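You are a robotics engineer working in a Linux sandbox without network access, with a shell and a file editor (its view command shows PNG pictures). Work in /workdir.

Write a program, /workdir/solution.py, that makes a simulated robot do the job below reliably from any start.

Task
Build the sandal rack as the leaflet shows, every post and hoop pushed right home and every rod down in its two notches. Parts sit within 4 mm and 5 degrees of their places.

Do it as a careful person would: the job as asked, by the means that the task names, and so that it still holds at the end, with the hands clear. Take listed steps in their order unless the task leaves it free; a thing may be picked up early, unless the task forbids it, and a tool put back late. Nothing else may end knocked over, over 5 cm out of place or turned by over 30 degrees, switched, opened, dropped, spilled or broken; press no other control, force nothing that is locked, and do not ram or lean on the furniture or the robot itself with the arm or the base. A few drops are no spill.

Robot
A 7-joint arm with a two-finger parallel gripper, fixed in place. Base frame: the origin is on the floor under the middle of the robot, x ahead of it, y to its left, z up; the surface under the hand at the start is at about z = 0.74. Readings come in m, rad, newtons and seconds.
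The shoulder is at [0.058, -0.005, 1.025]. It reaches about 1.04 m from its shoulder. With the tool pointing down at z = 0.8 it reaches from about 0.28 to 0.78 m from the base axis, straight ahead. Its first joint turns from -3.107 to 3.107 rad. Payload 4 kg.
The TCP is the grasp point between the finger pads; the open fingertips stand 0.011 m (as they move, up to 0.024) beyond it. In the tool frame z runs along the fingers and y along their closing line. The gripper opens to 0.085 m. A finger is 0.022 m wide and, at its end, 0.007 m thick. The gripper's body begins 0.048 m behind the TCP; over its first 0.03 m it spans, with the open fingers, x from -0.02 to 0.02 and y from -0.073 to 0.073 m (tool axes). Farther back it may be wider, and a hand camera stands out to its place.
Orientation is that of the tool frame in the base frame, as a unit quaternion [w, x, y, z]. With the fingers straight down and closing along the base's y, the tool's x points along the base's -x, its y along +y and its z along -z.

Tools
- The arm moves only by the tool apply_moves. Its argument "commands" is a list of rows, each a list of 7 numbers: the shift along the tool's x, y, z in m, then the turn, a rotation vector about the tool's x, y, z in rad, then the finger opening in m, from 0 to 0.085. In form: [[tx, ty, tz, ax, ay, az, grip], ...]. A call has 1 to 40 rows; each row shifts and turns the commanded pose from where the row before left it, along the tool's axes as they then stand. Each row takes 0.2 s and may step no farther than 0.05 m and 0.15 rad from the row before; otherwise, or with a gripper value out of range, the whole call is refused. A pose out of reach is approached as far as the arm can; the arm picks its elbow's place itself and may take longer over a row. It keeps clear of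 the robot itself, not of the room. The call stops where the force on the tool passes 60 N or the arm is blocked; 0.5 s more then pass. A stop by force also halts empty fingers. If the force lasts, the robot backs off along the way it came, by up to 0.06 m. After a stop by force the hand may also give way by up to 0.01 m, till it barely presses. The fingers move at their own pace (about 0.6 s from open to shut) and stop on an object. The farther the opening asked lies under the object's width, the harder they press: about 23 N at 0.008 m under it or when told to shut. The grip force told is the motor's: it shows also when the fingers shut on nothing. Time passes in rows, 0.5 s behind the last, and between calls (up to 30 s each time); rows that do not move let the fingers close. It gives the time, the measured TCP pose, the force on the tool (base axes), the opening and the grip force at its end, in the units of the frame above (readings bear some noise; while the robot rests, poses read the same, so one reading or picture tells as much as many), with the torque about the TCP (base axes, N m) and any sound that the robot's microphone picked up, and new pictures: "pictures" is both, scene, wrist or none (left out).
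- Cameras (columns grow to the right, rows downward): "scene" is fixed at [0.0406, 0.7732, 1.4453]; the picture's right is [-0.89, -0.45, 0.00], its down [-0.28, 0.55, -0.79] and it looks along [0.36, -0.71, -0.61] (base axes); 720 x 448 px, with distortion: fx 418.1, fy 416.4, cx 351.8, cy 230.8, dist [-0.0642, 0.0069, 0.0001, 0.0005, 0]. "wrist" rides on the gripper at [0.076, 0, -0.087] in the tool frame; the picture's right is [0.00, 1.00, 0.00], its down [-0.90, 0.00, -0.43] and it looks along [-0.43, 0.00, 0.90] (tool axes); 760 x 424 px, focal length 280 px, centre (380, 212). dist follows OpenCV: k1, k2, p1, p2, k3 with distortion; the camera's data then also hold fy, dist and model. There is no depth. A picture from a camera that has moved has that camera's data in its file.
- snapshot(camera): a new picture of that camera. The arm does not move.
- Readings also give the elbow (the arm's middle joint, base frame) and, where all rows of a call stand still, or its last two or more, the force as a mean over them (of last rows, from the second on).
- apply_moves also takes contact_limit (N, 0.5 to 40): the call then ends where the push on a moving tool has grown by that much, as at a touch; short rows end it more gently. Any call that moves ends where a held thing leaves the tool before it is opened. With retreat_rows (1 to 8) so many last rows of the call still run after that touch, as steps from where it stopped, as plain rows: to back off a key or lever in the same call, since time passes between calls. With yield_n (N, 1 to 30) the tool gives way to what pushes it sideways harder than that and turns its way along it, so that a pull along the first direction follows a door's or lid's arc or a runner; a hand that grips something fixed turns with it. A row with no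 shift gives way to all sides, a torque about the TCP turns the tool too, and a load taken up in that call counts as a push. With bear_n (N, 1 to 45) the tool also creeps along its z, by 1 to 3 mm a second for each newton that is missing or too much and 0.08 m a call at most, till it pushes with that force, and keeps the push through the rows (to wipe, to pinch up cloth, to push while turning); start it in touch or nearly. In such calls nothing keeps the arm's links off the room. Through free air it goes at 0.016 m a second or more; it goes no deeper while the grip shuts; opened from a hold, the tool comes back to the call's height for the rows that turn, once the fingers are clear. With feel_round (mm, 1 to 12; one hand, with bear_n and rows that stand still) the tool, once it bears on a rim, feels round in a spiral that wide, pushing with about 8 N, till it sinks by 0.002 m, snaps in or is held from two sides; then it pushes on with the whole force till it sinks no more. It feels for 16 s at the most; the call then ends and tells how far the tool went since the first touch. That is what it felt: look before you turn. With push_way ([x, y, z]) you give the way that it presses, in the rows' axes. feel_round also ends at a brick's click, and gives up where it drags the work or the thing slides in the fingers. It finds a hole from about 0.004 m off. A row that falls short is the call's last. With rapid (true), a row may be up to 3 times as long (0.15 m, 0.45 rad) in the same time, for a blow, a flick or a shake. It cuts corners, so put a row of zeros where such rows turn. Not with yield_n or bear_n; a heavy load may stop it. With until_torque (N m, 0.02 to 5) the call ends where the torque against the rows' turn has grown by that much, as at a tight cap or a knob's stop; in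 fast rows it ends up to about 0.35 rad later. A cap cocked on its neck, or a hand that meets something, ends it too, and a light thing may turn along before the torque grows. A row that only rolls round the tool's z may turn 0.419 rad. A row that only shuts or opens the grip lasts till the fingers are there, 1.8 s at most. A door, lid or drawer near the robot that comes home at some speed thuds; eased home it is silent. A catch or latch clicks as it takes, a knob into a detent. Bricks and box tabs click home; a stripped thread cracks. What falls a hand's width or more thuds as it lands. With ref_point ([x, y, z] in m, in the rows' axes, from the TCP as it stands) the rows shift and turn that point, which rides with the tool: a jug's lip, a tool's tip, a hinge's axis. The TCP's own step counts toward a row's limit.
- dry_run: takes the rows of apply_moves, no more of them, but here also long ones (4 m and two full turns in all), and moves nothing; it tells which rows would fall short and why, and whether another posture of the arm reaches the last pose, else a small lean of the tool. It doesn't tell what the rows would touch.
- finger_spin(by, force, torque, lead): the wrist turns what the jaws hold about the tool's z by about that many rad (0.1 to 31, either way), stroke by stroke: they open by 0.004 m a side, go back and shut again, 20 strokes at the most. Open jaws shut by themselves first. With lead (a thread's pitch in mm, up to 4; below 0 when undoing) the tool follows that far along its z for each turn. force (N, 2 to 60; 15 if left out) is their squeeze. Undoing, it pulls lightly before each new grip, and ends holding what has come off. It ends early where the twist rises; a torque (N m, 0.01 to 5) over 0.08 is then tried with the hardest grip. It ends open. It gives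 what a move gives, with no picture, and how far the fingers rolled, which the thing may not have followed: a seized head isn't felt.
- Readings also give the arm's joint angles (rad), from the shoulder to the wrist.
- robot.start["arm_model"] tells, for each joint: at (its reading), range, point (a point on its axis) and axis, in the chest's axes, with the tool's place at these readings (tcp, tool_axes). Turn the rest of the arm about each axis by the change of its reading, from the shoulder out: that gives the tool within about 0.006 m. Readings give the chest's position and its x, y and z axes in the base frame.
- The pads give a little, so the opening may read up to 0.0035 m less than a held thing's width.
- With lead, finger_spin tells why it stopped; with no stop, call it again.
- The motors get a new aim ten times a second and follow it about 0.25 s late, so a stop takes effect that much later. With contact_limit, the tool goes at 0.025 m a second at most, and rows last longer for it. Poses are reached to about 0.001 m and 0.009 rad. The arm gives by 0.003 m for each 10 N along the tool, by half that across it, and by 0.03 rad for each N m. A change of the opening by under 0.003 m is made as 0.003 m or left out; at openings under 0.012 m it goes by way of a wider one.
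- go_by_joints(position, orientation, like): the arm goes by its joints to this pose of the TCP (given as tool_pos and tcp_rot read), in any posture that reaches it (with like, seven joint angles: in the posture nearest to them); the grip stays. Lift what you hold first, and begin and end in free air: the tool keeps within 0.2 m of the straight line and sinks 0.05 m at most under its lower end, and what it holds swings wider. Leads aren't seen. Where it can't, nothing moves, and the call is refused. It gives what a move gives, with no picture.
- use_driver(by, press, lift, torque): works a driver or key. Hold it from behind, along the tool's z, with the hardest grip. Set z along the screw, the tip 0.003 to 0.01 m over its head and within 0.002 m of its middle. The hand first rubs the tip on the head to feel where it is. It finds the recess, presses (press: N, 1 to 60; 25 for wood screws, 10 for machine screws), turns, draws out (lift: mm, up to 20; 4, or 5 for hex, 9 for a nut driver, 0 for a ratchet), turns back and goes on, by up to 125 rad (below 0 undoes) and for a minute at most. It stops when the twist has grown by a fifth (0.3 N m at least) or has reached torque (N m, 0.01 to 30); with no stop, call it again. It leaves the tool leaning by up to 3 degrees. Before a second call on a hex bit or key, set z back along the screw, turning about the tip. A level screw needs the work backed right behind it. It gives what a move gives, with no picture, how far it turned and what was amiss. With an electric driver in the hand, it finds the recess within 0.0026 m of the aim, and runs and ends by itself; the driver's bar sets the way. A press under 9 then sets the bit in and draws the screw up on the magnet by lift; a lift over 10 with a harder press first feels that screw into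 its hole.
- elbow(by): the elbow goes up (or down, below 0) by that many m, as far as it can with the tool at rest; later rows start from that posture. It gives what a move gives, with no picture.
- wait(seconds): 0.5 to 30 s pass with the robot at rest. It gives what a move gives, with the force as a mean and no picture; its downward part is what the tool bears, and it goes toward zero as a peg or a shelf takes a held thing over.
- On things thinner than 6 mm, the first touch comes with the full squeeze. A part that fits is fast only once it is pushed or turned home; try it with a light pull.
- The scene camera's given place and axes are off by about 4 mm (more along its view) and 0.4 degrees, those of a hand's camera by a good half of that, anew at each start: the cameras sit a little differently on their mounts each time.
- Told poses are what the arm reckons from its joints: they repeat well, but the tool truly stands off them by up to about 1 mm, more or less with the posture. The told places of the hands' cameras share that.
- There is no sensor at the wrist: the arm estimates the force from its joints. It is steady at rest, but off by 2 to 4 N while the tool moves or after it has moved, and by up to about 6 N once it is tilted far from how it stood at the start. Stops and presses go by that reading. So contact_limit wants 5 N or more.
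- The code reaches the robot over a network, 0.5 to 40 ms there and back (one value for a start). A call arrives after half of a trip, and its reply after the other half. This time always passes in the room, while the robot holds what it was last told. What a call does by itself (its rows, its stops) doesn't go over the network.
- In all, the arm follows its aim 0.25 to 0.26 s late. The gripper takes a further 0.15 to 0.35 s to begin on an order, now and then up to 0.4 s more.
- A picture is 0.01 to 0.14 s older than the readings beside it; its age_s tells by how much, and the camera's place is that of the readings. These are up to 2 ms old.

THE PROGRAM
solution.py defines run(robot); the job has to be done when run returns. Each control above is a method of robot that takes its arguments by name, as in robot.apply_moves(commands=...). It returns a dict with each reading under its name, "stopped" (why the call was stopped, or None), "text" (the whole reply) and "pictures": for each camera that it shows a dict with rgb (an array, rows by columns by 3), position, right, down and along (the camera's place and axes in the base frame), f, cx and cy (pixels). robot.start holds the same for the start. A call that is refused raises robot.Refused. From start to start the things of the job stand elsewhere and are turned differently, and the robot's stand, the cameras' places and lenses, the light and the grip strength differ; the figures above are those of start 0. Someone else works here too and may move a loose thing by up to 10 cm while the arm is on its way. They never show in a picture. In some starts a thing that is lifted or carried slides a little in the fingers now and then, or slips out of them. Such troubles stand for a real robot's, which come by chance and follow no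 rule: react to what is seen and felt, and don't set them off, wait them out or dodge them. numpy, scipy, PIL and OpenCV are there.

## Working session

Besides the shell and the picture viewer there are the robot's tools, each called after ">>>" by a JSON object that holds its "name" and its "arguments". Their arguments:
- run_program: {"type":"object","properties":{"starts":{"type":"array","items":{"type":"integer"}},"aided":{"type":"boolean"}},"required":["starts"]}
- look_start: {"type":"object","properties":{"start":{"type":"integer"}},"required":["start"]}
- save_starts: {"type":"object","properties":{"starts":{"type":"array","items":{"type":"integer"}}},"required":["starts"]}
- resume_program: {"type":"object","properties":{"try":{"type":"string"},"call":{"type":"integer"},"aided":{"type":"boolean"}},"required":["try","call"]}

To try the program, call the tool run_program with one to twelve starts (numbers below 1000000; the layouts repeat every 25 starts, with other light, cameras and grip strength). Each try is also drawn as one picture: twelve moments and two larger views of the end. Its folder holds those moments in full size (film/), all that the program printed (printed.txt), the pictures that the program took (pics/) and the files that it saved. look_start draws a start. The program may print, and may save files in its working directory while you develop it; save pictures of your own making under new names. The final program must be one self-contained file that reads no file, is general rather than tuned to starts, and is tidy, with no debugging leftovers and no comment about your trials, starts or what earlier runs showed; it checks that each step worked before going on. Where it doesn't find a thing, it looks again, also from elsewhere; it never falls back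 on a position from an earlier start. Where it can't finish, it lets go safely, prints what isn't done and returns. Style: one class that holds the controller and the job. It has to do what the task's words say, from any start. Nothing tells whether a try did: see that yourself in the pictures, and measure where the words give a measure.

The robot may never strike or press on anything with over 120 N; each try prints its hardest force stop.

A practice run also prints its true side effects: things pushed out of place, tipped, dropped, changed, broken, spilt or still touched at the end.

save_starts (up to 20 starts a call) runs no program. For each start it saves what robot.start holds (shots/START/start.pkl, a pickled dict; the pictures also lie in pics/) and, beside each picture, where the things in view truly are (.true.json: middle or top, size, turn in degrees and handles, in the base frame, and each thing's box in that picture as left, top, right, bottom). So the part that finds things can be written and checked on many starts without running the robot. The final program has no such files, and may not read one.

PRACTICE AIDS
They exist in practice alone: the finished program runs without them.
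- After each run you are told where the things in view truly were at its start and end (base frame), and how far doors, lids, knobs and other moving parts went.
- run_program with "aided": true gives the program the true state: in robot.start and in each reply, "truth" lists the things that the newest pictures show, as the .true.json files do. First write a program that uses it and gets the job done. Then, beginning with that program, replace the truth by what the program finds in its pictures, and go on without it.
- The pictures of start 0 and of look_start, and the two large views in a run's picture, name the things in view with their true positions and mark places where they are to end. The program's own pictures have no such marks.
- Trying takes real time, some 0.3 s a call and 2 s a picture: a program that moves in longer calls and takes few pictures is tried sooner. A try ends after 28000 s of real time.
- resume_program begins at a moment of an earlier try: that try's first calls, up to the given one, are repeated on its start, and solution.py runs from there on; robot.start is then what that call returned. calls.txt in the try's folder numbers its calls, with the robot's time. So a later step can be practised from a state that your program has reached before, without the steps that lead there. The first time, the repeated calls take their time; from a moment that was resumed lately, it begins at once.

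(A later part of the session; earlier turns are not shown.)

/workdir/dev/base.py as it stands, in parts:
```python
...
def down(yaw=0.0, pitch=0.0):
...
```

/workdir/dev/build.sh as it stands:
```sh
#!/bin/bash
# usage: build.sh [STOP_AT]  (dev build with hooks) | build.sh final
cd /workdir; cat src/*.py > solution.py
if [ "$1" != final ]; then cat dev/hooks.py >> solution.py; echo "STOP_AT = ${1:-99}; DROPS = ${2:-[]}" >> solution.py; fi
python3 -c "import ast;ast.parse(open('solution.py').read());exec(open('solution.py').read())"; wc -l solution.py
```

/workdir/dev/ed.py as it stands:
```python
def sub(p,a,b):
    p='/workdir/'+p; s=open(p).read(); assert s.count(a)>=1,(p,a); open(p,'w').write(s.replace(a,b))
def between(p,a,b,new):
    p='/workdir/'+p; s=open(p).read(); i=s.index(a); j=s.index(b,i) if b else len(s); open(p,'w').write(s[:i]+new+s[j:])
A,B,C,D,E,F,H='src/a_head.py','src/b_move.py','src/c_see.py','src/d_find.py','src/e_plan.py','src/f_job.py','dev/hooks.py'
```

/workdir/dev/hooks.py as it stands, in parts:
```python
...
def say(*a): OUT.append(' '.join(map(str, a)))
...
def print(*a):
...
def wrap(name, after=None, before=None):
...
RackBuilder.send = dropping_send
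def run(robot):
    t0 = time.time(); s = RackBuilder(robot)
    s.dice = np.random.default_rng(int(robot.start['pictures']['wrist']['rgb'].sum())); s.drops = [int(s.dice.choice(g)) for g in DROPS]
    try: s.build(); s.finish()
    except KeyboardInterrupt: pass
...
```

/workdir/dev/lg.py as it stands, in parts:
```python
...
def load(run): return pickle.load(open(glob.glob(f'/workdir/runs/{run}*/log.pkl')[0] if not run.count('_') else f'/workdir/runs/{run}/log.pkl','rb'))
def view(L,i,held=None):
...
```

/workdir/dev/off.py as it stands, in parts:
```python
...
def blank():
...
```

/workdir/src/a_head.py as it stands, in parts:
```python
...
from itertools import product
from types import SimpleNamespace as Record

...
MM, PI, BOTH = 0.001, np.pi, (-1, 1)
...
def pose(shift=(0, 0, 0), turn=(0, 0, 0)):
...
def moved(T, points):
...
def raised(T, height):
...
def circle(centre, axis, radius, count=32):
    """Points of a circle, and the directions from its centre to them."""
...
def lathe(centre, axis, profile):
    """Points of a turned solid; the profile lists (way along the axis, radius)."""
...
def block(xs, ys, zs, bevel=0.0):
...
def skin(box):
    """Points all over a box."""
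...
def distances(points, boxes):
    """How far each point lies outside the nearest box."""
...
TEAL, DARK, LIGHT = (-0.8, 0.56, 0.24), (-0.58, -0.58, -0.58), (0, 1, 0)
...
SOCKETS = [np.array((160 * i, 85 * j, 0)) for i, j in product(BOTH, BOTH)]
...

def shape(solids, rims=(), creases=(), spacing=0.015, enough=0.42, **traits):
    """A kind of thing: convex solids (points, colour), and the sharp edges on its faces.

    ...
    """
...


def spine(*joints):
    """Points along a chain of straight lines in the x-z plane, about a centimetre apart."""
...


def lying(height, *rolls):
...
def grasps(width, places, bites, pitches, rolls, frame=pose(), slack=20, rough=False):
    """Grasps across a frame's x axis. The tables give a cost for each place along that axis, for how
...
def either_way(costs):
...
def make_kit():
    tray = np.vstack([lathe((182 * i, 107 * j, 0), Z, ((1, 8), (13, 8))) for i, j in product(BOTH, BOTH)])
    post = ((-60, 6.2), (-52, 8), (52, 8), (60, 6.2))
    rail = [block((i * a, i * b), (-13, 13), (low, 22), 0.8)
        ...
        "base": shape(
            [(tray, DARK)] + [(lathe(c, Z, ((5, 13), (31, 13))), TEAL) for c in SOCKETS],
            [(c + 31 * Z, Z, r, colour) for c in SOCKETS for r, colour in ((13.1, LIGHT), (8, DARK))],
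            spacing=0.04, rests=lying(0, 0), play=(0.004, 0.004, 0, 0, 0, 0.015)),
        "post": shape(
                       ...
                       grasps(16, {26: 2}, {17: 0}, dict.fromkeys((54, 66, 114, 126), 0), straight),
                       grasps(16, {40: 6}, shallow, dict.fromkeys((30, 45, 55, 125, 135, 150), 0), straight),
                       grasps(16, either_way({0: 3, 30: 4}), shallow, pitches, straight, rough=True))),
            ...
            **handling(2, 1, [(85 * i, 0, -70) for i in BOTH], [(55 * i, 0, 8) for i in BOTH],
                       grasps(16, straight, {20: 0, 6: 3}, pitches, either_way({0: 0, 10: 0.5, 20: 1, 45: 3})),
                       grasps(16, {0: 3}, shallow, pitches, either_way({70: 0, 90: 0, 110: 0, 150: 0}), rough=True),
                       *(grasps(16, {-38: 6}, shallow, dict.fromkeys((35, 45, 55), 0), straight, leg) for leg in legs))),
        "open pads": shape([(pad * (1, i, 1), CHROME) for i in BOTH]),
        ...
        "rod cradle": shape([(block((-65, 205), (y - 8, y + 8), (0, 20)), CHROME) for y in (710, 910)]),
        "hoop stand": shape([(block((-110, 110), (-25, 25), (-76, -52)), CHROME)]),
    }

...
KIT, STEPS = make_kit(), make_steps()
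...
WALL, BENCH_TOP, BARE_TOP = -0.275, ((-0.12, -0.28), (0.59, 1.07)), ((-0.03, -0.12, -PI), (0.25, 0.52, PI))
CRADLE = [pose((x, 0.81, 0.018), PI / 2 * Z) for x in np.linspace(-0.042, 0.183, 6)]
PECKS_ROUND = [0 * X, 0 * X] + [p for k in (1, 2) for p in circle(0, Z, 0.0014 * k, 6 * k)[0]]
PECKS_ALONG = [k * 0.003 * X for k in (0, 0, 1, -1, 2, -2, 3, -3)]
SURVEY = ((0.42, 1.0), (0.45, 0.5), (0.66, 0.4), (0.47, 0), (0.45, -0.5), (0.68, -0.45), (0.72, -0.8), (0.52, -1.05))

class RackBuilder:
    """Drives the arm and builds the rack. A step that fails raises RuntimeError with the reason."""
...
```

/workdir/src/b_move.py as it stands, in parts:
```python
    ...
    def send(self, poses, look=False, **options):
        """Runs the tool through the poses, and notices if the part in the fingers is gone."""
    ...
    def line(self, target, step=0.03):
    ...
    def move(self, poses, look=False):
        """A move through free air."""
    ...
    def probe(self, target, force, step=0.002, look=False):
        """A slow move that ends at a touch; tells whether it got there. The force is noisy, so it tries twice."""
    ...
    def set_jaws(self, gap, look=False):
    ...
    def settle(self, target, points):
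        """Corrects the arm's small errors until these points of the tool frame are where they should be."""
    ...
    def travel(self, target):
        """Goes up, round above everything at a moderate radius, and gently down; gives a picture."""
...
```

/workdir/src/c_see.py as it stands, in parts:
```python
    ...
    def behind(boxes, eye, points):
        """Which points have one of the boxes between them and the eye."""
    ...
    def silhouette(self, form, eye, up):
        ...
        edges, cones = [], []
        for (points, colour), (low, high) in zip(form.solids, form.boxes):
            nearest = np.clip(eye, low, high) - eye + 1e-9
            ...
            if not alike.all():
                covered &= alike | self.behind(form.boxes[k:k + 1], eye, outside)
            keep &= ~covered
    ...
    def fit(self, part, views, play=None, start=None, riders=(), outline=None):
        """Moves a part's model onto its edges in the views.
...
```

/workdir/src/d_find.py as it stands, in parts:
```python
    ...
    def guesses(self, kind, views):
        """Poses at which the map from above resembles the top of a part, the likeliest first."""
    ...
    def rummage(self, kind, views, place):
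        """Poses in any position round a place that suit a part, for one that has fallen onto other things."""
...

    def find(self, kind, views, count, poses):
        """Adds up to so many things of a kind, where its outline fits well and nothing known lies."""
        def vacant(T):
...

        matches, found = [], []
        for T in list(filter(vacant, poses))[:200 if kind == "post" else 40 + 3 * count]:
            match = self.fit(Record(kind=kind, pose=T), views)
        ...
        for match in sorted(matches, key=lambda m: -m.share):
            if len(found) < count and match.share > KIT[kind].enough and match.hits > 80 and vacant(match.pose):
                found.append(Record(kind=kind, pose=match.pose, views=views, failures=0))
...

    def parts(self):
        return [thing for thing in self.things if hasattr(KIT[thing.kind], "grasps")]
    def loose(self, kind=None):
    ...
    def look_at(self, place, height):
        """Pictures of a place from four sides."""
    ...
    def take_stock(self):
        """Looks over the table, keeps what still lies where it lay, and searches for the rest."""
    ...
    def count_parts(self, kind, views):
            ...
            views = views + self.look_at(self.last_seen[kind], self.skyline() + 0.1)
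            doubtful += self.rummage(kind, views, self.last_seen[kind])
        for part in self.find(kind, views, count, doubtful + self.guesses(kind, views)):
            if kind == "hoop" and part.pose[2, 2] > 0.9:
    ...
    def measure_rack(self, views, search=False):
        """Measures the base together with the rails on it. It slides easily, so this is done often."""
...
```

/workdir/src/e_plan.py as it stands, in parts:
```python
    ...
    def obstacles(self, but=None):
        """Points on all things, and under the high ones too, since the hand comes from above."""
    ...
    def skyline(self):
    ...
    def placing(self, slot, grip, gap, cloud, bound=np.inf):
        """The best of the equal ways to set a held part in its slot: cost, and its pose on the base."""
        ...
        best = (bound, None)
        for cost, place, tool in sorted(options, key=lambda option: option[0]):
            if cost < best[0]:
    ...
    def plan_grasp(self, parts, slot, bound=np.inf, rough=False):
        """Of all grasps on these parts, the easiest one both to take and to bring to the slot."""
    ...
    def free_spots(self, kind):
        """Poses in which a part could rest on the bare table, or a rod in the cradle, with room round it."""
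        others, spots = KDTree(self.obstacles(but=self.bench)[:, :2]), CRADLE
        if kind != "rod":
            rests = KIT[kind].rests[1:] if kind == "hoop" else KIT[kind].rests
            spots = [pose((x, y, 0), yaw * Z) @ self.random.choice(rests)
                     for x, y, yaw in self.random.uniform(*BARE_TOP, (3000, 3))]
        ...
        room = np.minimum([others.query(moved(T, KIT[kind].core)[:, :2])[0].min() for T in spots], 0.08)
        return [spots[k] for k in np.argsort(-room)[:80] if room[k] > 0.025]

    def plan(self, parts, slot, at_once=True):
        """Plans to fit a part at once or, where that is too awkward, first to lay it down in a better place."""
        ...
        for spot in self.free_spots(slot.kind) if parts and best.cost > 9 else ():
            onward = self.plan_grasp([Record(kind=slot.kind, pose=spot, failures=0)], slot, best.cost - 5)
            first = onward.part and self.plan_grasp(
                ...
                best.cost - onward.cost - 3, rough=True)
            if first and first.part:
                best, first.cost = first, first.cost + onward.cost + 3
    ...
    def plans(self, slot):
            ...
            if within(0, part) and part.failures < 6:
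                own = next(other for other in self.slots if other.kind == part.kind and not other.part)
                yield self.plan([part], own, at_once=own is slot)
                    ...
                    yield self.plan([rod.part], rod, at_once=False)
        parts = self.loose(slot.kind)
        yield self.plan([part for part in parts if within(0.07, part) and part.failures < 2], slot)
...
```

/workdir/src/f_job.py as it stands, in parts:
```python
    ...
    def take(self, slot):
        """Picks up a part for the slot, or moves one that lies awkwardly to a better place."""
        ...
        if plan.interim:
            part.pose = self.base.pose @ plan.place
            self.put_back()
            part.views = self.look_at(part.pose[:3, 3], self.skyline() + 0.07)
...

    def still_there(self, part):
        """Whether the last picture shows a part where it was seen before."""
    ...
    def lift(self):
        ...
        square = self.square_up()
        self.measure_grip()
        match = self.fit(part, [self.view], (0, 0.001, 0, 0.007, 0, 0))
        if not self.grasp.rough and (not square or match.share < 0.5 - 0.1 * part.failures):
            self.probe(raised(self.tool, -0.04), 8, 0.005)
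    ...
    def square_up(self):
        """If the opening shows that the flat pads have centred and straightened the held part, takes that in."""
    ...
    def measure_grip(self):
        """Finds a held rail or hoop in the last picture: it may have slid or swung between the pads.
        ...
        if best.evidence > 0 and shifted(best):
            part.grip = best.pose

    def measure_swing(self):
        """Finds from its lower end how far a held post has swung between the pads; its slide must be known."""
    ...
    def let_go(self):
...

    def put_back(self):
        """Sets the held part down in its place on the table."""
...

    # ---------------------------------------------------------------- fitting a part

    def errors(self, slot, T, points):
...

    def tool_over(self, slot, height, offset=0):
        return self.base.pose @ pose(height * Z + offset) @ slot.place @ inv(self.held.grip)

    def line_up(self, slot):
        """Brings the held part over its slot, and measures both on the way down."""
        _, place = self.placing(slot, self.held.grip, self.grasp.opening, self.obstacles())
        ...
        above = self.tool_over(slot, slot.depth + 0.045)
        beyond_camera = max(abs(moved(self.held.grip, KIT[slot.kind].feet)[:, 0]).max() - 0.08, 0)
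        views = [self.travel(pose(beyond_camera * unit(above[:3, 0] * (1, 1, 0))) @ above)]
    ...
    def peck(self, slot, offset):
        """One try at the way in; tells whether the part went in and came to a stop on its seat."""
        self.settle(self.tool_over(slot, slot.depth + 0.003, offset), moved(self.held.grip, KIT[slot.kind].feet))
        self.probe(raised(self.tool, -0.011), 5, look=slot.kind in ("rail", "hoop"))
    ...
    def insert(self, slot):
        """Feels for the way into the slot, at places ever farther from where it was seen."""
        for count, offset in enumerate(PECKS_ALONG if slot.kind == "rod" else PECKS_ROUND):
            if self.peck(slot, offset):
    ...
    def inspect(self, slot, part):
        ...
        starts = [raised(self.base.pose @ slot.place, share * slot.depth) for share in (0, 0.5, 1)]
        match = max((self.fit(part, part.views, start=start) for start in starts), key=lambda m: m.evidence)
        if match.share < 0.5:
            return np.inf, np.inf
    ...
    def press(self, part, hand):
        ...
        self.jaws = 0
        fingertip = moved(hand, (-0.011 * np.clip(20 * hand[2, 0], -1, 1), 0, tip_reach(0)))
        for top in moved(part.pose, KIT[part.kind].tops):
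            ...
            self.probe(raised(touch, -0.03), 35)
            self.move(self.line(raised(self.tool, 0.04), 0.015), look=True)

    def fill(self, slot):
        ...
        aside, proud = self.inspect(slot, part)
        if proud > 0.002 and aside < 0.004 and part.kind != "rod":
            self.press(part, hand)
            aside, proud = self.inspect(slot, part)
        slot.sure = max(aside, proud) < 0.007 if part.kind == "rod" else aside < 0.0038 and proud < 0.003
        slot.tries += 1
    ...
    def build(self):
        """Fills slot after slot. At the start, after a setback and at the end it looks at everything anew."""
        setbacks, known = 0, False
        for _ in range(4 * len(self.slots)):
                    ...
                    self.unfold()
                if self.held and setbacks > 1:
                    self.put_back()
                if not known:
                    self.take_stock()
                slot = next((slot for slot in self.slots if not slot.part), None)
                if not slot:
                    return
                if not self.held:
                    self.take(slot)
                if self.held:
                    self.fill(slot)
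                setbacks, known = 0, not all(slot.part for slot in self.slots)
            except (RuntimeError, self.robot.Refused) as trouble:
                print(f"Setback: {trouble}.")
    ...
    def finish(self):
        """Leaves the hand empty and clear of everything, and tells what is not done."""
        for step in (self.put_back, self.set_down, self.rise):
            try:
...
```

```bash
cd /workdir; cp -r src /tmp/src_v4; cd dev; cat > tt.py <<'E'
from ed import *
between(A,'def shape(','def spine(','''def shape(solids, rims=(), creases=(), bulk=None, spacing=0.015, enough=0.42, **traits):
    """A kind of thing: convex solids (points, colour), and the sharp edges on its faces.

    A rim is (centre, face normal, radius, colour); a crease is (one end, other end, outward).
    bulk lists the pieces that it is made of, if it is hollow within its outline.
    The thing counts as seen where at least the share "enough" of its edge points is found.
    """
    marks = []
    for centre, face, radius, colour in rims:
        marks += [(p * MM, out, face, colour) for p, out in zip(*circle(centre, face, radius, 40))]
    for one, other, out in creases:
        marks += [(p * MM, out, Z, DARK) for p in np.linspace(one, other, 8)]
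    bounds = np.array([(points.min(0), points.max(0)) for points, _ in solids]) * MM
    boxes = np.array([(points.min(0), points.max(0)) for points in bulk]) * MM if bulk else bounds
    return Record(solids=[(points * MM, colour) for points, colour in solids], bounds=bounds, boxes=boxes,
                  marks=np.array(marks, float).reshape(-1, 4, 3), skin=np.vstack([skin(box) for box in boxes]),
                  spacing=spacing, enough=enough, **traits)


''')
sub(C,'zip(form.solids, form.boxes)','zip(form.solids, form.bounds)')
sub(C,'self.behind(form.boxes[k:k + 1]','self.behind(form.bounds[k:k + 1]')
sub(A,'''    post = ((-60, 6.2)''','''    sockets = [lathe(c, Z, ((5, 13), (31, 13))) for c in SOCKETS]
    walls = [block((i * x, i * 190), (i * y, i * 115), (0, 13)) for x, y in ((185, -115), (-190, 110)) for i in BOTH]
    post = ((-60, 6.2)''')
sub(A,'[(lathe(c, Z, ((5, 13), (31, 13))), TEAL) for c in SOCKETS],','[(points, TEAL) for points in sockets],')
sub(A,'''            spacing=0.04, rests=lying(0, 0), play=(0.004, 0.004, 0, 0, 0, 0.015)),''','''            bulk=[block((-190, 190), (-115, 115), (0, 5))] + walls + sockets,
            spacing=0.04, rests=lying(0, 0), play=(0.004, 0.004, 0, 0, 0, 0.015)),''')
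sub(A,'''grasps(16, {40: 6}, shallow, dict.fromkeys((30, 45, 55, 125, 135, 150), 0), straight),''','''grasps(16, {40: 3}, shallow, either_way({30: 0, 42: 0, 54: 0}), straight, rough=True),''')
sub(A,'''either_way({0: 0, 10: 0.5, 20: 1, 45: 3})),
                       grasps(16, {0: 3}, shallow, pitches, either_way({70: 0, 90: 0, 110: 0, 150: 0}), rough=True),
                       *(grasps(16, {-38: 6}, shallow, dict.fromkeys((35, 45, 55), 0), straight, leg) for leg in legs))),''',
'''either_way({0: 0, 10: 0.5, 20: 1})),
                       grasps(16, {0: 3}, shallow, pitches, either_way(dict.fromkeys((45, 70, 90, 110, 150), 0)),
                              rough=True),
                       *(grasps(16, {-38: 3}, shallow, {**pitches, 56: 1}, straight, leg, rough=True)
                         for leg in legs))),''')
sub(A,'(-25, 25), (-76, -52))','(-25, 25), (-76, -54))')
between(A,'PECKS_ROUND =','SURVEY =','''# Where the way into a slot is tried, in turn: shifts along the base's x and y, and a turn about the upright.
PECKS_ROUND = [0 * X, 0 * X] + [p for k in (1, 2) for p in circle(0, Z, 0.0014 * k, 6 * k)[0]]
PECKS_ALONG = [k * 0.003 * X for k in (0, 0, 1, -1, 2, -2, 3, -3)]
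PECKS_PAIRED = [i * MM * np.array(p) for p in ((0, 0, 0), (2, 0, 0), (0, 2, 0), (1.4, 0, 16), (1.4, 0, -16),
                                               (3.6, 0, 0), (0, 3.6, 0)) for i in BOTH]
PECKS = {"post": PECKS_ROUND, "rod": PECKS_ALONG, "rail": PECKS_PAIRED, "hoop": PECKS_PAIRED}
''')

# finding
sub(D,'''    def find(self, kind,''','''    def perches(self, kind):
        """Poses of a part that has fallen straight into the next slot, or has stuck in its mouth."""
        slot = self.next_slot(kind)
        seat = self.base.pose @ slot.place
        foot = pose(moved(seat, KIT[kind].feet).mean(0))
        leans = [lean for k in range(4) for lean in circle(0, Z, 0.1 * k, 6 * k + 1)[0]]
        return [seat] + [raised(foot @ pose(turn=lean) @ inv(foot) @ seat, 0.8 * slot.depth) for lean in leans]

    def find(self, kind,''')
sub(D,'''    def parts(self):''','''    def next_slot(self, kind=None):
        return next((slot for slot in self.slots if not slot.part and kind in (None, slot.kind)), None)

    def parts(self):''')
sub(D,'doubtful += self.rummage(kind, views, self.last_seen[kind])','doubtful += self.rummage(kind, views, self.last_seen[kind]) + self.perches(kind)')
sub(D,'[:200 if kind == "post" else 40 + 3 * count]','')
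sub(D,'for T in list(filter(vacant, poses)):','for T in filter(vacant, poses):')
sub(D,'''        for part in self.find(kind, views, count, doubtful + self.guesses(kind, views)):''','''        guesses = list(filter(self.vacant, self.guesses(kind, views)))[:190 if kind == "post" else 35 + 3 * count]
        for part in self.find(kind, views, count, doubtful + guesses):''')
between(D,'    def find(self, kind,','        matches, found = [], []','''    def vacant(self, T):
        """Whether a place is on the bench, and no known part lies there."""
        if self.bench and distances(moved(inv(self.bench.pose), [T[:3, 3]])[:, :2], np.array([BENCH_TOP]))[0]:
            return False
        return all(distances(moved(inv(p.pose), [T[:3, 3]]), KIT[p.kind].boxes)[0] > 0.007 for p in self.parts())

    def find(self, kind, views, count, poses):
        """Adds up to so many things of a kind, near those of the poses at which its outline fits best."""
''')
sub(D,'filter(vacant, poses)','filter(self.vacant, poses)')
sub(D,'and vacant(match.pose)','and self.vacant(match.pose)')

# planning
sub(E,'''            rests = KIT[kind].rests[1:] if kind == "hoop" else KIT[kind].rests
            spots = [pose((x, y, 0), yaw * Z) @ self.random.choice(rests)''','''            spots = [pose((x, y, 0), yaw * Z) @ self.random.choice(KIT[kind].rests)''')
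sub(E,'''        """Poses in which a part could rest on the bare table, or a rod in the cradle, with room round it."""''','''        """Slots in which a part could rest on the bare table, or a rod in the cradle, with room round it."""''')
sub(E,'''        return [spots[k] for k in np.argsort(-room)[:80] if room[k] > 0.025]''','''        return [Record(kind=kind, depth=0.03, place=inv(self.base.pose) @ spots[k], pose=spots[k], failures=0)
                for k in np.argsort(-room)[:80] if room[k] > 0.025]''')
between(E,'            onward = self.plan_grasp(','            if first and first.part','''            onward = self.plan_grasp([spot], slot, best.cost - 5)
            first = onward.part and self.plan_grasp(parts, spot, best.cost - onward.cost - 3, rough=True)
''')
between(E,'''                own = next(other''','''        parts = self.loose(slot.kind)''','''                own = self.next_slot(part.kind)
                yield self.plan([part], own, at_once=own is slot)
                everything, self.things = self.things, [t for t in self.things if all(t is not r.part for r in rods)]
                would_help, self.things = rods and self.plan([part], own), everything
                for rod in sorted(rods, key=lambda r: norm((r.part.pose - part.pose)[:2, 3])) if would_help else ():
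                    yield self.plan([rod.part], rod, at_once=False)
''')

# job
between(F,'''            part.pose = self.base.pose @ plan.place
''','''    def still_there''','''            self.lay_down(plan.place)

''')
between(F,'    def put_back(self):','    # ---------------------------------------------------------------- fitting','''    def lay_down(self, place):
        """Sets the held part down at a place, given from the base, and looks how it has come to rest."""
        part, rest = self.held, self.base.pose @ place
        self.travel(raised(rest @ inv(part.grip), 0.07))
        self.measure_grip()
        self.measure_swing()
        self.settle(raised(rest @ inv(part.grip), 0.03), moved(part.grip, KIT[part.kind].feet))
        self.probe(raised(self.tool, -0.045), 5, 0.003)
        self.let_go()
        part.views = self.look_at(part.pose[:3, 3], self.skyline() + 0.07)
        part.pose, part.failures = self.fit(part, part.views).pose, 0

    def lay_aside(self):
        """Lays the held part on the handiest free spot, so that it can be taken anew."""
        cloud, best = self.obstacles(), (np.inf, None)
        for spot in self.free_spots(self.held.kind):
            best = min(best, self.placing(spot, self.held.grip, self.grasp.opening, cloud, best[0]), key=itemgetter(0))
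        if best[1] is None:
            raise RuntimeError(f"there is no room to lay a {self.held.kind} down")
        self.lay_down(best[1])

''')
sub(A,'from types import','from operator import itemgetter\nfrom types import')
sub(E,'key=lambda option: option[0]','key=itemgetter(0)')
sub(F,'''            part.grip = best.pose
''','''            part.grip = best.pose
            self.square_up()
''')
sub(F,'''    def tool_over(self, slot, height, offset=0):
        return self.base.pose @ pose(height * Z + offset) @ slot.place @ inv(self.held.grip)''','''    def tool_over(self, slot, height, offset=(0, 0, 0)):
        x, y, turn = offset
        return self.base.pose @ pose((x, y, height)) @ slot.place @ pose(turn=turn * Z) @ inv(self.held.grip)''')
sub(F,'''        """Brings the held part over its slot, and measures both on the way down."""''','''        """Brings the held part over its slot; measures both from where it hides little, and on the way down."""''')
between(F,'        beyond_camera = max(','        self.measure_grip()\n        self.measure_rack(views)\n','''        outlook = {"post": 0 * X, "rod": 0.09 * X}.get(slot.kind, 0.04 * Y)
        views = [self.travel(pose(above[:3, :3] @ outlook * (1, 1, 0)) @ above)]
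''')
between(F,'''        self.settle(self.tool_over(slot, slot.depth + 0.003''','''        borne = ''','''        look, entry = slot.kind in ("rail", "hoop"), 0.008 if slot.kind == "hoop" else 0.004
        self.settle(self.tool_over(slot, slot.depth + 0.003, offset), moved(self.held.grip, KIT[slot.kind].feet))
        self.probe(raised(self.tool, -0.003 - 2 * entry), 5, look=look)
        self.measure_grip()
        if self.heights(slot).max() > slot.depth - entry:
            return False
        seat = raised(self.tool, -self.heights(slot).mean())
        self.probe(raised(seat, -0.008), 6 if slot.kind == "rod" else 12, 0.003, look)
''')
sub(F,'enumerate(PECKS_ALONG if slot.kind == "rod" else PECKS_ROUND)','enumerate(PECKS[slot.kind])')
sub(F,'''        match = max((self.fit(part, part.views, start=start) for start in starts), key=lambda m: m.evidence)''','''        match = max((self.fit(part, part.views, start=start) for start in starts),
                    key=lambda m: m.evidence - 3 * norm(self.errors(slot, m.pose, tops).mean(0)) / MM)''')
sub(F,'(-0.011 * np.clip','(-0.007 * np.clip')
sub(F,'self.move(self.line(raised(self.tool, 0.04), 0.015), look=True)','self.send(self.line(raised(self.tool, 0.07), 0.015))\n        self.set_jaws(self.grasp.opening, look=True)')
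sub(F,'if proud > 0.002 and','if proud > 0.003 and')
sub(F,'aside < 0.0038 and proud < 0.003','max(aside, proud) < 0.0038')
sub(F,'slot.sure = max(aside, proud) < 0.007 if part.kind == "rod" else max(aside, proud) < 0.0038','slot.sure = max(aside, proud) < (0.007 if part.kind == "rod" else 0.0038)')
between(F,'''                if self.held and setbacks > 1:''','''                setbacks, known = 0,''','''                if not known:
                    self.take_stock()
                if self.held:
                    self.lay_aside()
                slot = self.next_slot()
                if not slot:
                    return
                self.take(slot)
                if self.held:
                    self.fill(slot)
''')
sub(F,'not all(slot.part for slot in self.slots)\n            except','bool(self.next_slot())\n            except')
sub(F,'(self.put_back, self.set_down','(self.lay_aside, self.set_down')
E
python3 tt.py && ./build.sh && cat > t30.py <<'E'
from lg import *
L=load('019_start0'); E=[e for e in L['events'] if e['what']=='rummage'][0]
b=blank(); b.mount=E['mount']; b.table=E['table']; b.things=[Record(kind=k,pose=T) for k,T in E['things']]
b.base=b.things[0]; b.bench=[t for t in b.things if t.kind=='rod cradle'][0]
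b.slots=[Record(step=step,kind=kind,depth=depth*MM,place=place,part=None) for step,(kind,depth,places) in enumerate(STEPS,2) for place in places][2:]
V=[view(L,i) for i in E['views']]; t=time.time()
r=[]
for T in b.perches('post'):
    m=b.fit(Record(kind='post',pose=T),V); m=b.fit(Record(kind='post',pose=m.pose),V); r.append(m)
for m in sorted(r,key=lambda m:-m.share)[:5]: print(m.share,m.hits,m.pose[:3,3]*1e3,m.pose[:3,0])
print(time.time()-t)
E
python3 t30.py
```

```text
1400 solution.py
0.8358395989974937 667 [603.49  10.71 822.6 ] [ 0.34 -0.15  0.93]
0.8208020050125313 655 [603.57  10.66 822.64] [ 0.34 -0.15  0.93]
0.5948048688668591 474 [606.6    8.68 822.14] [ 0.28 -0.11  0.95]
0.3481363021281831 283 [593.8    3.35 824.19] [ 0.24 -0.2   0.95]
0.33983140147523705 258 [603.07   9.57 826.51] [ 0.14 -0.18  0.97]
16.85401487350464
```

```bash
cd /workdir/dev; cat > tt.py <<'E'
from ed import *
sub(D,'circle(0, Z, 0.1 * k, 6 * k + 1)','circle(0, Z, 0.12 * k, 7 * k + 1)')
sub(F,'''        self.measure_grip()
        self.measure_swing()
        self.settle(raised(rest''','''        self.square_up()
        self.measure_grip()
        self.settle(raised(rest''')
sub(H,'''def run(robot):
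    t0''','''def test_fill(s, slot):
    s.fills = getattr(s, 'fills', 0) + 1; say('TESTFILL', s.fills); s.marks = getattr(s, 'marks', []) + [f'held@{s.calls}']
    if s.fills == 1: raise RuntimeError('test')
    if s.fills > 4: raise KeyboardInterrupt
    s.drops = [0]; _, slot.place = s.placing(slot, s.held.grip, s.grasp.opening, s.obstacles()); s.travel(s.tool_over(slot, 0.06))
def a_lay(s, c, r, place): say('  laid', c.pose[:3, 3] * 1e3, c.pose[2, :3].round(2).tolist(), [(t['centre'], t['tilt']) for t in s.reply.get('truth') or [] if t['name'].endswith(c.kind) and norm(t['centre'] - c.pose[:3, 3]) < 0.1])
wrap('lay_down', a_lay, lambda s, place: s.held)
def run(robot):
    t0''')
sub(H,'''    try: s.build(); s.finish()''','''    if DROPS == [[-1]]: s.slots = s.slots[18:]; RackBuilder.fill = test_fill
    try: s.build(); s.finish()''')
E
python3 tt.py && ./build.sh 99 "[[-1]]" && timeout 560 python3 t9.py | cut -c1-200
```

```text
1408 solution.py
0 16s RELAY rail[g3.0 8.8 r0.83 tilt30 ->[ 0.34 -0.28]] RELAY rod[g7.8 11.4 r0.59 tilt0 ->[0.45 0.29]]
1 17s RELAY rail[g3.0 8.4 r0.81 tilt30 ->[ 0.54 -0.36]] RELAY rod[g7.8 11.5 r0.58 tilt0 ->[0.4  0.34]]
2 13s rail[g2.6 7.1 tilt36] RELAY rod[g7.8 11.4 r0.66 tilt0 ->[0.41 0.34]]
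3 13s RELAY rod[g7.8 11.5 r0.66 tilt0 ->[0.41 0.34]]
4 14s RELAY rod[g7.8 11.3 r0.65 tilt0 ->[0.36 0.39]]
5 17s RELAY rail[g3.0 8.2 r0.81 tilt30 ->[ 0.48 -0.35]] RELAY rod[g7.8 11.2 r0.58 tilt0 ->[0.4  0.34]]
6 15s RELAY rod[g7.8 11.4 r0.62 tilt0 ->[0.41 0.34]]
7 15s RELAY rail[g2.9 8.2 r0.82 tilt28 ->[ 0.5  -0.19]] RELAY rod[g7.8 11.2 r0.65 tilt0 ->[0.36 0.39]]
8 17s RELAY rail[g3.0 8.1 r0.82 tilt30 ->[ 0.5  -0.48]] RELAY rod[g7.8 11.4 r0.58 tilt0 ->[0.4  0.34]]
9 18s RELAY rail[g3.0 8.4 r0.79 tilt30 ->[ 0.52 -0.44]] RELAY rod[g7.8 11.5 r0.55 tilt0 ->[0.45 0.29]]
10 14s RELAY rod[g7.8 11.5 r0.66 tilt0 ->[0.41 0.34]]
11 19s RELAY rail[g3.2 9.4 r0.87 tilt32 ->[ 0.56 -0.52]] RELAY rod[g7.8 11.4 r0.53 tilt0 ->[0.45 0.24]]
12 17s rail[g0.8 6.7 tilt48] RELAY rod[g7.8 11.3 r0.62 tilt0 ->[0.41 0.34]]
13 18s RELAY rail[g3.4 10.4 r0.90 tilt38 ->[ 0.52 -0.47]] RELAY rod[g7.8 11.4 r0.62 tilt0 ->[0.41 0.34]]
14 16s RELAY rod[g7.8 11.4 r0.62 tilt0 ->[0.41 0.34]]
15 18s RELAY rail[g2.7 7.2 r0.78 tilt19 ->[ 0.58 -0.4 ]] RELAY rod[g7.8 11.4 r0.62 tilt0 ->[0.41 0.34]]
16 7s
17 18s RELAY rod[g7.8 11.4 r0.55 tilt0 ->[0.45 0.29]]
18 15s RELAY rod[g7.8 11.3 r0.68 tilt0 ->[0.32 0.44]]
19 19s rail[g4.6 8.7 tilt36] RELAY rod[g7.8 11.5 r0.55 tilt0 ->[0.45 0.29]]
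20 17s RELAY rod[g7.8 11.4 r0.65 tilt0 ->[0.36 0.39]]
21 19s RELAY rod[g7.8 11.5 r0.55 tilt0 ->[0.45 0.29]]
22 18s RELAY rod[g7.8 11.4 r0.58 tilt0 ->[0.4  0.34]]
23 7s rail[g0.8 6.6 tilt48]
24 16s RELAY rod[g7.8 11.5 r0.65 tilt0 ->[0.36 0.39]]
```

>>> {"name": "run_program", "arguments": {"starts": [2,7,13,20], "aided": true}}

```text
start 2: the program ran to its end; ended at 452 s after 115 calls; force stops 0; side effects: none; picture: runs/020_start2/film.png
truly, at the start (base frame, m): rack base middle [0.489, -0.085, 0.755], turned -72.0 degrees; short post middle [0.383, -0.395, 0.806], turned -90.0 degrees; short post middle [0.383, -0.445, 0.806], turned -90.0 degrees; short post middle [0.383, -0.495, 0.806], turned -90.0 degrees; short post middle [0.383, -0.545, 0.806], turned -90.0 degrees; side rail middle [0.659, -0.416, 0.762], turned -94.0 degrees; side rail middle [0.704, -0.177, 0.762], turned -180.0 degrees; shelf rod middle [0.32, 0.359, 0.749], turned -92.0 degrees; shelf rod middle [0.413, 0.34, 0.758], turned -90.0 degrees; shelf rod middle [0.458, 0.34, 0.758], turned -90.0 degrees; short post middle [0.437, -0.395, 0.806], turned -90.0 degrees; short post middle [0.437, -0.445, 0.806], turned -90.0 degrees; short post middle [0.437, -0.495, 0.806], turned -90.0 degrees; short post middle [0.437, -0.545, 0.806], turned -90.0 degrees; side rail middle [0.597, -0.495, 0.762], turned -82.0 degrees; side rail middle [0.572, -0.603, 0.762], turned 100.0 degrees
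truly, at the end (base frame, m): rack base middle [0.489, -0.085, 0.755], turned -72.0 degrees; short post middle [0.383, -0.395, 0.806], turned -90.0 degrees; short post middle [0.383, -0.445, 0.806], turned -90.0 degrees; short post middle [0.383, -0.495, 0.806], turned -90.0 degrees; short post middle [0.383, -0.545, 0.806], turned -90.0 degrees; side rail middle [0.659, -0.416, 0.762], turned -94.0 degrees; side rail middle [0.704, -0.177, 0.762], turned -180.0 degrees; shelf rod middle [0.32, 0.359, 0.749], turned -92.0 degrees; shelf rod middle [0.413, 0.34, 0.758], turned -90.0 degrees; shelf rod middle [0.458, 0.34, 0.758], turned -90.0 degrees; short post middle [0.437, -0.395, 0.806], turned -90.0 degrees; short post middle [0.437, -0.445, 0.806], turned -90.0 degrees; short post middle [0.437, -0.495, 0.806], turned -90.0 degrees; short post middle [0.437, -0.545, 0.806], turned -90.0 degrees; side rail middle [0.597, -0.495, 0.762], turned -82.0 degrees; side rail middle [0.572, -0.603, 0.762], turned 100.0 degrees
Setback: the arm fell short (None).
Setback: test.
Setback: a hoop slipped out of the fingers.
Setback: a hoop slipped out of the fingers.
Setback: no hoop lies where it can be taken.
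Setback: no hoop lies where it can be taken.
filled 0 calls 115 views 77 real 491 cpu 162 held@25 held@55 held@78

start 7: the program ran to its end; ended at 652 s after 163 calls; force stops 0; side effects: none; picture: runs/020_start7/film.png
truly, at the start (base frame, m): rack base middle [0.474, 0.02, 0.755], turned 1.0 degrees; short post middle [0.333, -0.345, 0.806], turned -90.0 degrees; short post middle [0.333, -0.395, 0.806], turned -90.0 degrees; short post middle [0.333, -0.445, 0.806], turned -90.0 degrees; short post middle [0.333, -0.495, 0.806], turned -90.0 degrees; side rail middle [0.422, -0.137, 0.762], turned 89.0 degrees; side rail middle [0.541, -0.344, 0.762], turned -69.0 degrees; shelf rod middle [0.278, 0.352, 0.749], turned -84.0 degrees; shelf rod middle [0.352, 0.39, 0.758], turned -96.0 degrees; shelf rod middle [0.408, 0.39, 0.758], turned -90.0 degrees; short post middle [0.387, -0.345, 0.806], turned -90.0 degrees; short post middle [0.387, -0.395, 0.806], turned -90.0 degrees; short post middle [0.387, -0.445, 0.806], turned -90.0 degrees; short post middle [0.387, -0.495, 0.806], turned -90.0 degrees; side rail middle [0.568, -0.451, 0.762], turned -96.0 degrees; side rail middle [0.635, -0.58, 0.762], turned -74.0 degrees
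truly, at the end (base frame, m): rack base middle [0.474, 0.02, 0.755], turned 1.0 degrees; short post middle [0.333, -0.345, 0.806], turned -90.0 degrees; short post middle [0.333, -0.395, 0.806], turned -90.0 degrees; short post middle [0.333, -0.445, 0.806], turned -90.0 degrees; short post middle [0.333, -0.495, 0.806], turned -90.0 degrees; side rail middle [0.422, -0.138, 0.762], turned 89.0 degrees; side rail middle [0.541, -0.344, 0.762], turned -69.0 degrees; shelf rod middle [0.278, 0.352, 0.749], turned -84.0 degrees; shelf rod middle [0.352, 0.39, 0.758], turned -96.0 degrees; shelf rod middle [0.408, 0.39, 0.758], turned -90.0 degrees; short post middle [0.387, -0.345, 0.806], turned -90.0 degrees; short post middle [0.387, -0.395, 0.806], turned -90.0 degrees; short post middle [0.387, -0.445, 0.806], turned -90.0 degrees; short post middle [0.387, -0.495, 0.806], turned -90.0 degrees; side rail middle [0.568, -0.451, 0.762], turned -96.0 degrees; side rail middle [0.635, -0.58, 0.762], turned -74.0 degrees
Setback: the arm fell short (None).
Setback: test.
Setback: a hoop slipped out of the fingers.
Setback: a hoop slipped out of the fingers.
Setback: a hoop is not where it was.
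Setback: a hoop is not where it was.
filled 0 calls 163 views 100 real 657 cpu 229 held@23 held@52 held@75

start 13: the program ran to its end; ended at 664 s after 167 calls; force stops 0; side effects: none; picture: runs/020_start13/film.png
truly, at the start (base frame, m): rack base middle [0.502, -0.068, 0.755], turned -87.0 degrees; short post middle [0.333, -0.395, 0.806], turned -90.0 degrees; short post middle [0.333, -0.445, 0.806], turned -90.0 degrees; short post middle [0.333, -0.495, 0.806], turned -90.0 degrees; short post middle [0.333, -0.545, 0.806], turned -90.0 degrees; side rail middle [0.62, -0.322, 0.762], turned -87.0 degrees; side rail middle [0.643, -0.422, 0.762], turned -103.0 degrees; shelf rod middle [0.278, 0.319, 0.749], turned -86.0 degrees; shelf rod middle [0.363, 0.34, 0.758], turned -90.0 degrees; shelf rod middle [0.408, 0.34, 0.758], turned -90.0 degrees; short post middle [0.387, -0.395, 0.806], turned -90.0 degrees; short post middle [0.387, -0.445, 0.806], turned -90.0 degrees; short post middle [0.387, -0.495, 0.806], turned -90.0 degrees; short post middle [0.387, -0.545, 0.806], turned -90.0 degrees; side rail middle [0.722, -0.616, 0.762], turned 108.0 degrees; side rail middle [0.53, -0.513, 0.762], turned -76.0 degrees
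truly, at the end (base frame, m): rack base middle [0.502, -0.068, 0.755], turned -87.0 degrees; short post middle [0.333, -0.395, 0.806], turned -90.0 degrees; short post middle [0.333, -0.445, 0.806], turned -90.0 degrees; short post middle [0.333, -0.495, 0.806], turned -90.0 degrees; short post middle [0.333, -0.545, 0.806], turned -90.0 degrees; side rail middle [0.62, -0.322, 0.762], turned -87.0 degrees; side rail middle [0.643, -0.422, 0.762], turned -103.0 degrees; shelf rod middle [0.278, 0.319, 0.749], turned -86.0 degrees; shelf rod middle [0.363, 0.34, 0.758], turned -90.0 degrees; shelf rod middle [0.408, 0.34, 0.758], turned -90.0 degrees; short post middle [0.387, -0.395, 0.806], turned -90.0 degrees; short post middle [0.387, -0.445, 0.806], turned -90.0 degrees; short post middle [0.387, -0.495, 0.806], turned -90.0 degrees; short post middle [0.387, -0.545, 0.806], turned -90.0 degrees; side rail middle [0.722, -0.616, 0.762], turned 108.0 degrees; side rail middle [0.53, -0.513, 0.762], turned -76.0 degrees
Setback: the arm fell short (None).
Setback: test.
Setback: a hoop slipped out of the fingers.
Setback: a hoop slipped out of the fingers.
Setback: a hoop is not where it was.
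Setback: a hoop is not where it was.
filled 0 calls 167 views 101 real 633 cpu 192 held@25 held@57 held@85

start 20: the program ran to its end; ended at 641 s after 150 calls; force stops 0; side effects: none; picture: runs/020_start20/film.png
truly, at the start (base frame, m): rack base middle [0.457, -0.009, 0.755], turned -90.0 degrees; short post middle [0.333, -0.345, 0.806], turned -90.0 degrees; short post middle [0.333, -0.395, 0.806], turned -90.0 degrees; short post middle [0.333, -0.445, 0.806], turned -90.0 degrees; short post middle [0.333, -0.495, 0.806], turned -90.0 degrees; side rail middle [0.622, -0.269, 0.762], turned 111.0 degrees; side rail middle [0.436, -0.345, 0.762], turned -180.0 degrees; shelf rod middle [0.288, 0.336, 0.749], turned -90.0 degrees; shelf rod middle [0.363, 0.39, 0.758], turned -90.0 degrees; shelf rod middle [0.408, 0.39, 0.758], turned -90.0 degrees; short post middle [0.387, -0.345, 0.806], turned -90.0 degrees; short post middle [0.387, -0.395, 0.806], turned -90.0 degrees; short post middle [0.387, -0.445, 0.806], turned -90.0 degrees; short post middle [0.387, -0.495, 0.806], turned -90.0 degrees; side rail middle [0.701, -0.416, 0.762], turned 120.0 degrees; side rail middle [0.63, -0.573, 0.762], turned -97.0 degrees
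truly, at the end (base frame, m): rack base middle [0.457, -0.009, 0.755], turned -90.0 degrees; short post middle [0.333, -0.345, 0.806], turned -90.0 degrees; short post middle [0.333, -0.395, 0.806], turned -90.0 degrees; short post middle [0.333, -0.445, 0.806], turned -90.0 degrees; short post middle [0.333, -0.495, 0.806], turned -90.0 degrees; side rail middle [0.623, -0.271, 0.762], turned 111.0 degrees; side rail middle [0.436, -0.345, 0.762], turned -180.0 degrees; shelf rod middle [0.288, 0.336, 0.749], turned -90.0 degrees; shelf rod middle [0.363, 0.39, 0.758], turned -90.0 degrees; shelf rod middle [0.408, 0.39, 0.758], turned -90.0 degrees; short post middle [0.387, -0.345, 0.806], turned -90.0 degrees; short post middle [0.387, -0.395, 0.806], turned -90.0 degrees; short post middle [0.387, -0.445, 0.806], turned -90.0 degrees; short post middle [0.387, -0.495, 0.806], turned -90.0 degrees; side rail middle [0.709, -0.41, 0.762], turned 120.0 degrees; side rail middle [0.63, -0.574, 0.762], turned -97.0 degrees
Setback: test.
Setback: a hoop slipped out of the fingers.
Setback: a hoop slipped out of the fingers.
Setback: a hoop is not where it was.
Setback: the fingers did not get round a hoop.
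filled 0 calls 150 views 101 real 666 cpu 250 held@21 held@51 held@73 held@96
```

```bash
cd /workdir; for s in 2 7 13 20; do echo == $s; grep "PRINT\|plan\|laid\|DROP\|find hoop\|TESTFILL\|SHORT\|grip v" runs/020_start$s/trace.txt | cut -c1-170 | head -34; done
```

```text
== 2
  DROP -1 8 13 [ 305.2 -376.2 1050. ]
PRINT Setback: the arm fell short (None).
  find hoop 2 [[684, 351, 815, 0.83, 701.0], [734, 351, 816, 0.8, 530.0]] views 1
    plan [684.1 350.7 815.4] g 0.5  0.016 cost 2.3 tilt 10 [-0.1  1.1 -1. ]
TESTFILL 1
PRINT Setback: test.
  laid [ 648.6 -322.3  810.5] [0.0, 0.0, 1.0] []
    plan [ 648.6 -322.3  810.5] g 0  0.016 cost 0.5 tilt 0 [ 0.   1.3 -0.4]
TESTFILL 2
  DROP 0 16 17 [ 536.2 -236.5 1125.6]
PRINT Setback: a hoop slipped out of the fingers.
  find hoop 1 [[562, -308, 748, 0.85, 1726.0]] views 34
    noplan [[562.0, -308.0, 748.0]]
    plan [733.6 351.1 816. ] g 0.7  0.016 cost 2.0 tilt 15 [ 0.1  1.  -1.2]
TESTFILL 3
  DROP 0 16 31 [589.6  16.1 986.8]
PRINT Setback: a hoop slipped out of the fingers.
  find hoop 1 [[637, -20, 758, 0.81, 1534.0]] views 49
    noplan [[562.0, -308.0, 748.0], [637.0, -20.0, 758.0]]
    noplan [[562.0, -308.0, 748.0], [637.0, -20.0, 758.0]]
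PRINT Setback: no hoop lies where it can be taken.
    noplan [[562.0, -308.0, 748.0], [637.0, -20.0, 758.0]]
    noplan [[562.0, -308.0, 748.0], [637.0, -20.0, 758.0]]
PRINT Setback: no hoop lies where it can be taken.
    noplan [[562.0, -308.0, 748.0], [637.0, -19.0, 759.0]]
    noplan [[562.0, -308.0, 748.0], [637.0, -19.0, 759.0]]
PRINT Setback: no hoop lies where it can be taken.
PRINT Not done: a hoop of step 8.
PRINT Not done: a hoop of step 8.
PRINT filled 0 calls 115 views 77 real 491 cpu 162 held@25 held@55 held@78
== 7
  DROP -1 7 15 [ 415.4  223.3 1050.8]
PRINT Setback: the arm fell short (None).
  find hoop 2 [[635, 401, 817, 0.86, 727.0], [684, 401, 817, 0.82, 559.0]] views 1
    plan [634.6 400.5 816.8] g 0.5  0.016 cost 2.3 tilt 10 [-0.1  1.1 -0.9]
TESTFILL 1
PRINT Setback: test.
  laid [ 593.1 -221.1  810.7] [-0.0, -0.0, 1.0] []
    plan [ 593.1 -221.1  810.7] g 0  0.016 cost 0.2 tilt 0 [-0.   1.  -0.1]
TESTFILL 2
  DROP 0 19 35 [508.8 -39.4 986.7]
PRINT Setback: a hoop slipped out of the fingers.
  find hoop 1 [[474, 0, 754, 0.83, 1259.0]] views 34
    noplan [[474.0, -0.0, 754.0]]
    noplan [[474.0, -0.0, 754.0]]
    plan [685.  400.8 816.5] g 0.7  0.016 cost 1.8 tilt 16 [ 0.1  1.  -1.1]
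TESTFILL 3
  DROP 0 39 50 [ 507.2   54.3 1001.8]
PRINT Setback: a hoop slipped out of the fingers.
  find hoop 1 [[435, 166, 759, 0.81, 1272.0]] views 49
    noplan [[474.0, -0.0, 754.0]]
    plan [434.7 165.9 759.2] g 3.6 RELAY 0.016 cost 12.9 tilt 38 [-1.1  0.7 -0.5]
  laid [ 593.8 -186.9  811.3] [-0.01, -0.01, 1.0] []
    noplan [[474.0, -0.0, 754.0]]
    noplan [[474.0, -0.0, 754.0]]
    plan [ 593.8 -186.9  811.3] g 0  0.016 cost 0.2 tilt 1 [ 0.   0.9 -0.5]
PRINT Setback: a hoop is not where it was.
  find hoop 1 [[580, -134, 773, 0.84, 1691.0]] views 73
    noplan [[474.0, -0.0, 754.0]]
    plan [ 580.1 -134.   773.4] g 3.6 RELAY 0.016 cost 13.0 tilt 40 [-0.9  0.9 -1.2]
  laid [ 468.3 -236.6  811.3] [-0.0, -0.0, 1.0] []
    noplan [[474.0, -0.0, 754.0]]
    noplan [[474.0, -0.0, 754.0]]
    plan [ 468.3 -236.6  811.3] g 0  0.016 cost 0.3 tilt 0 [-0.   0.7 -0. ]
PRINT Setback: a hoop is not where it was.
== 13
  DROP -1 14 18 [ 293.5 -406.5 1050. ]
PRINT Setback: the arm fell short (None).
  find hoop 2 [[634, 352, 815, 0.85, 813.0], [684, 352, 815, 0.77, 584.0]] views 1
    plan [634.  351.6 815.4] g 0.5  0.016 cost 2.0 tilt 10 [-0.1  1.  -0.9]
TESTFILL 1
PRINT Setback: test.
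  laid [ 490.7 -403.   810.3] [0.0, 0.0, 1.0] []
    plan [ 490.7 -403.   810.3] g 0  0.016 cost 0.0 tilt 0 [0.  1.  0.1]
TESTFILL 2
  DROP 0 4 21 [ 447.3 -362.3  985.5]
PRINT Setback: a hoop slipped out of the fingers.
  find hoop 1 [[507, -382, 751, 0.81, 1468.0]] views 36
    plan [683.6 351.8 816. ] g 0.5  0.016 cost 1.2 tilt 11 [-0.1  1.1 -1. ]
TESTFILL 3
  DROP 0 3 31 [657.6 336.2 986.4]
PRINT Setback: a hoop slipped out of the fingers.
  find hoop 1 [[800, 350, 750, 0.79, 949.0]] views 53
    plan [ 507.3 -381.5  749.5] g 3.6 RELAY 0.016 cost 17.5 tilt 35 [-0.3  1.5 -0.5]
  laid [ 548.4 -587.1  810.4] [-0.0, 0.01, 1.0] []
    plan [ 548.4 -587.1  810.4] g 1  0.016 cost 2.3 tilt 19 [-0.2  1.  -0.9]
PRINT Setback: a hoop is not where it was.
  find hoop 1 [[568, -623, 748, 0.83, 1392.0]] views 76
    plan [800.3 349.8 749.2] g 3.6 RELAY 0.016 cost 14.5 tilt 35 [-0.4  0.7 -2.5]
  laid [ 473.9 -371.4  811.1] [-0.01, -0.0, 1.0] []
    plan [ 473.9 -371.4  811.1] g 0  0.016 cost 0.5 tilt 0 [0.  0.9 0.2]
PRINT Setback: a hoop is not where it was.
PRINT Not done: a hoop of step 8.
PRINT Not done: a hoop of step 8.
PRINT filled 0 calls 167 views 101 real 633 cpu 192 held@25 held@57 held@85
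== 20
  DROP -1 11 13 [ 528.9   -0.8 1050.8]
  find hoop 2 [[685, 400, 815, 0.84, 633.0], [635, 400, 816, 0.84, 687.0]] views 1
    plan [635.4 400.5 815.6] g 0.5  0.016 cost 2.1 tilt 9 [-0.1  1.1 -0.9]
TESTFILL 1
PRINT Setback: test.
    grip v 23 [-0.6, 0.0, -2.7, -36.2, -2.3, -0.1] feet [[-0.8, 2.5, -2.5], [-0.8, 2.5, -2.1]]
  laid [ 566.8 -347.8  810.3] [-0.0, -0.01, 1.0] []
    plan [ 566.8 -347.8  810.3] g 0  0.016 cost 0.1 tilt 1 [-0.   1.1 -0.6]
TESTFILL 2
  DROP 0 13 17 [ 462.6 -172.9 1074.7]
PRINT Setback: a hoop slipped out of the fingers.
  find hoop 1 [[463, -174, 841, 0.77, 1026.0]] views 33
    plan [ 463.4 -173.9  841.3] g 0  0.016 cost 0.0 tilt 0 [-0.   0.8 -0.4]
    grip v 47 [1.1, 0.0, 1.3, -3.8, -24.0, -0.0] feet [[-0.6, 0.3, -0.8], [-0.6, 0.3, 3.3]]
TESTFILL 3
  DROP 0 18 20 [ 535.8 -454.5  983.7]
PRINT Setback: a hoop slipped out of the fingers.
  find hoop 1 [] views 49
    plan [684.7 401.1 815.8] g 0.7  0.016 cost 1.4 tilt 16 [ 0.1  0.9 -1.1]
TESTFILL 4
  DROP 0 24 35 [502.9 -79.9 984.2]
PRINT Setback: a hoop slipped out of the fingers.
  find hoop 2 [[626, -477, 748, 0.82, 1087.0], [529, -123, 761, 0.79, 1113.0]] views 64
    plan [ 529.1 -123.1  760.8] g 3.8 RELAY 0.016 cost 13.1 tilt 47 [0.6 1.7 0.6]
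    grip v 79 [-2.8, 0.0, 5.1, -0.3, -10.9, 0.4] feet [[-3.4, 0.0, 4.6], [-3.4, 0.0, 4.6]]
  laid [ 610.6 -226.7  810.7] [-0.0, -0.0, 1.0] []
    plan [ 610.6 -226.7  810.7] g 0  0.016 cost 0.8 tilt 0 [-0.   1.  -0.7]
PRINT Setback: a hoop is not where it was.
  find hoop 1 [[614, -245, 748, 0.81, 1517.0]] views 86
    plan [ 614.4 -245.4  748.1] g 4.6 RELAY 0.016 cost 18.2 tilt 36 [0.3 1.6 0.5]
PRINT Setback: the fingers did not get round a hoop.
PRINT Not done: a hoop of step 8.
PRINT Not done: a hoop of step 8.
PRINT filled 0 calls 150 views 101 real 666 cpu 250 held@21 held@51 held@73 held@96
```

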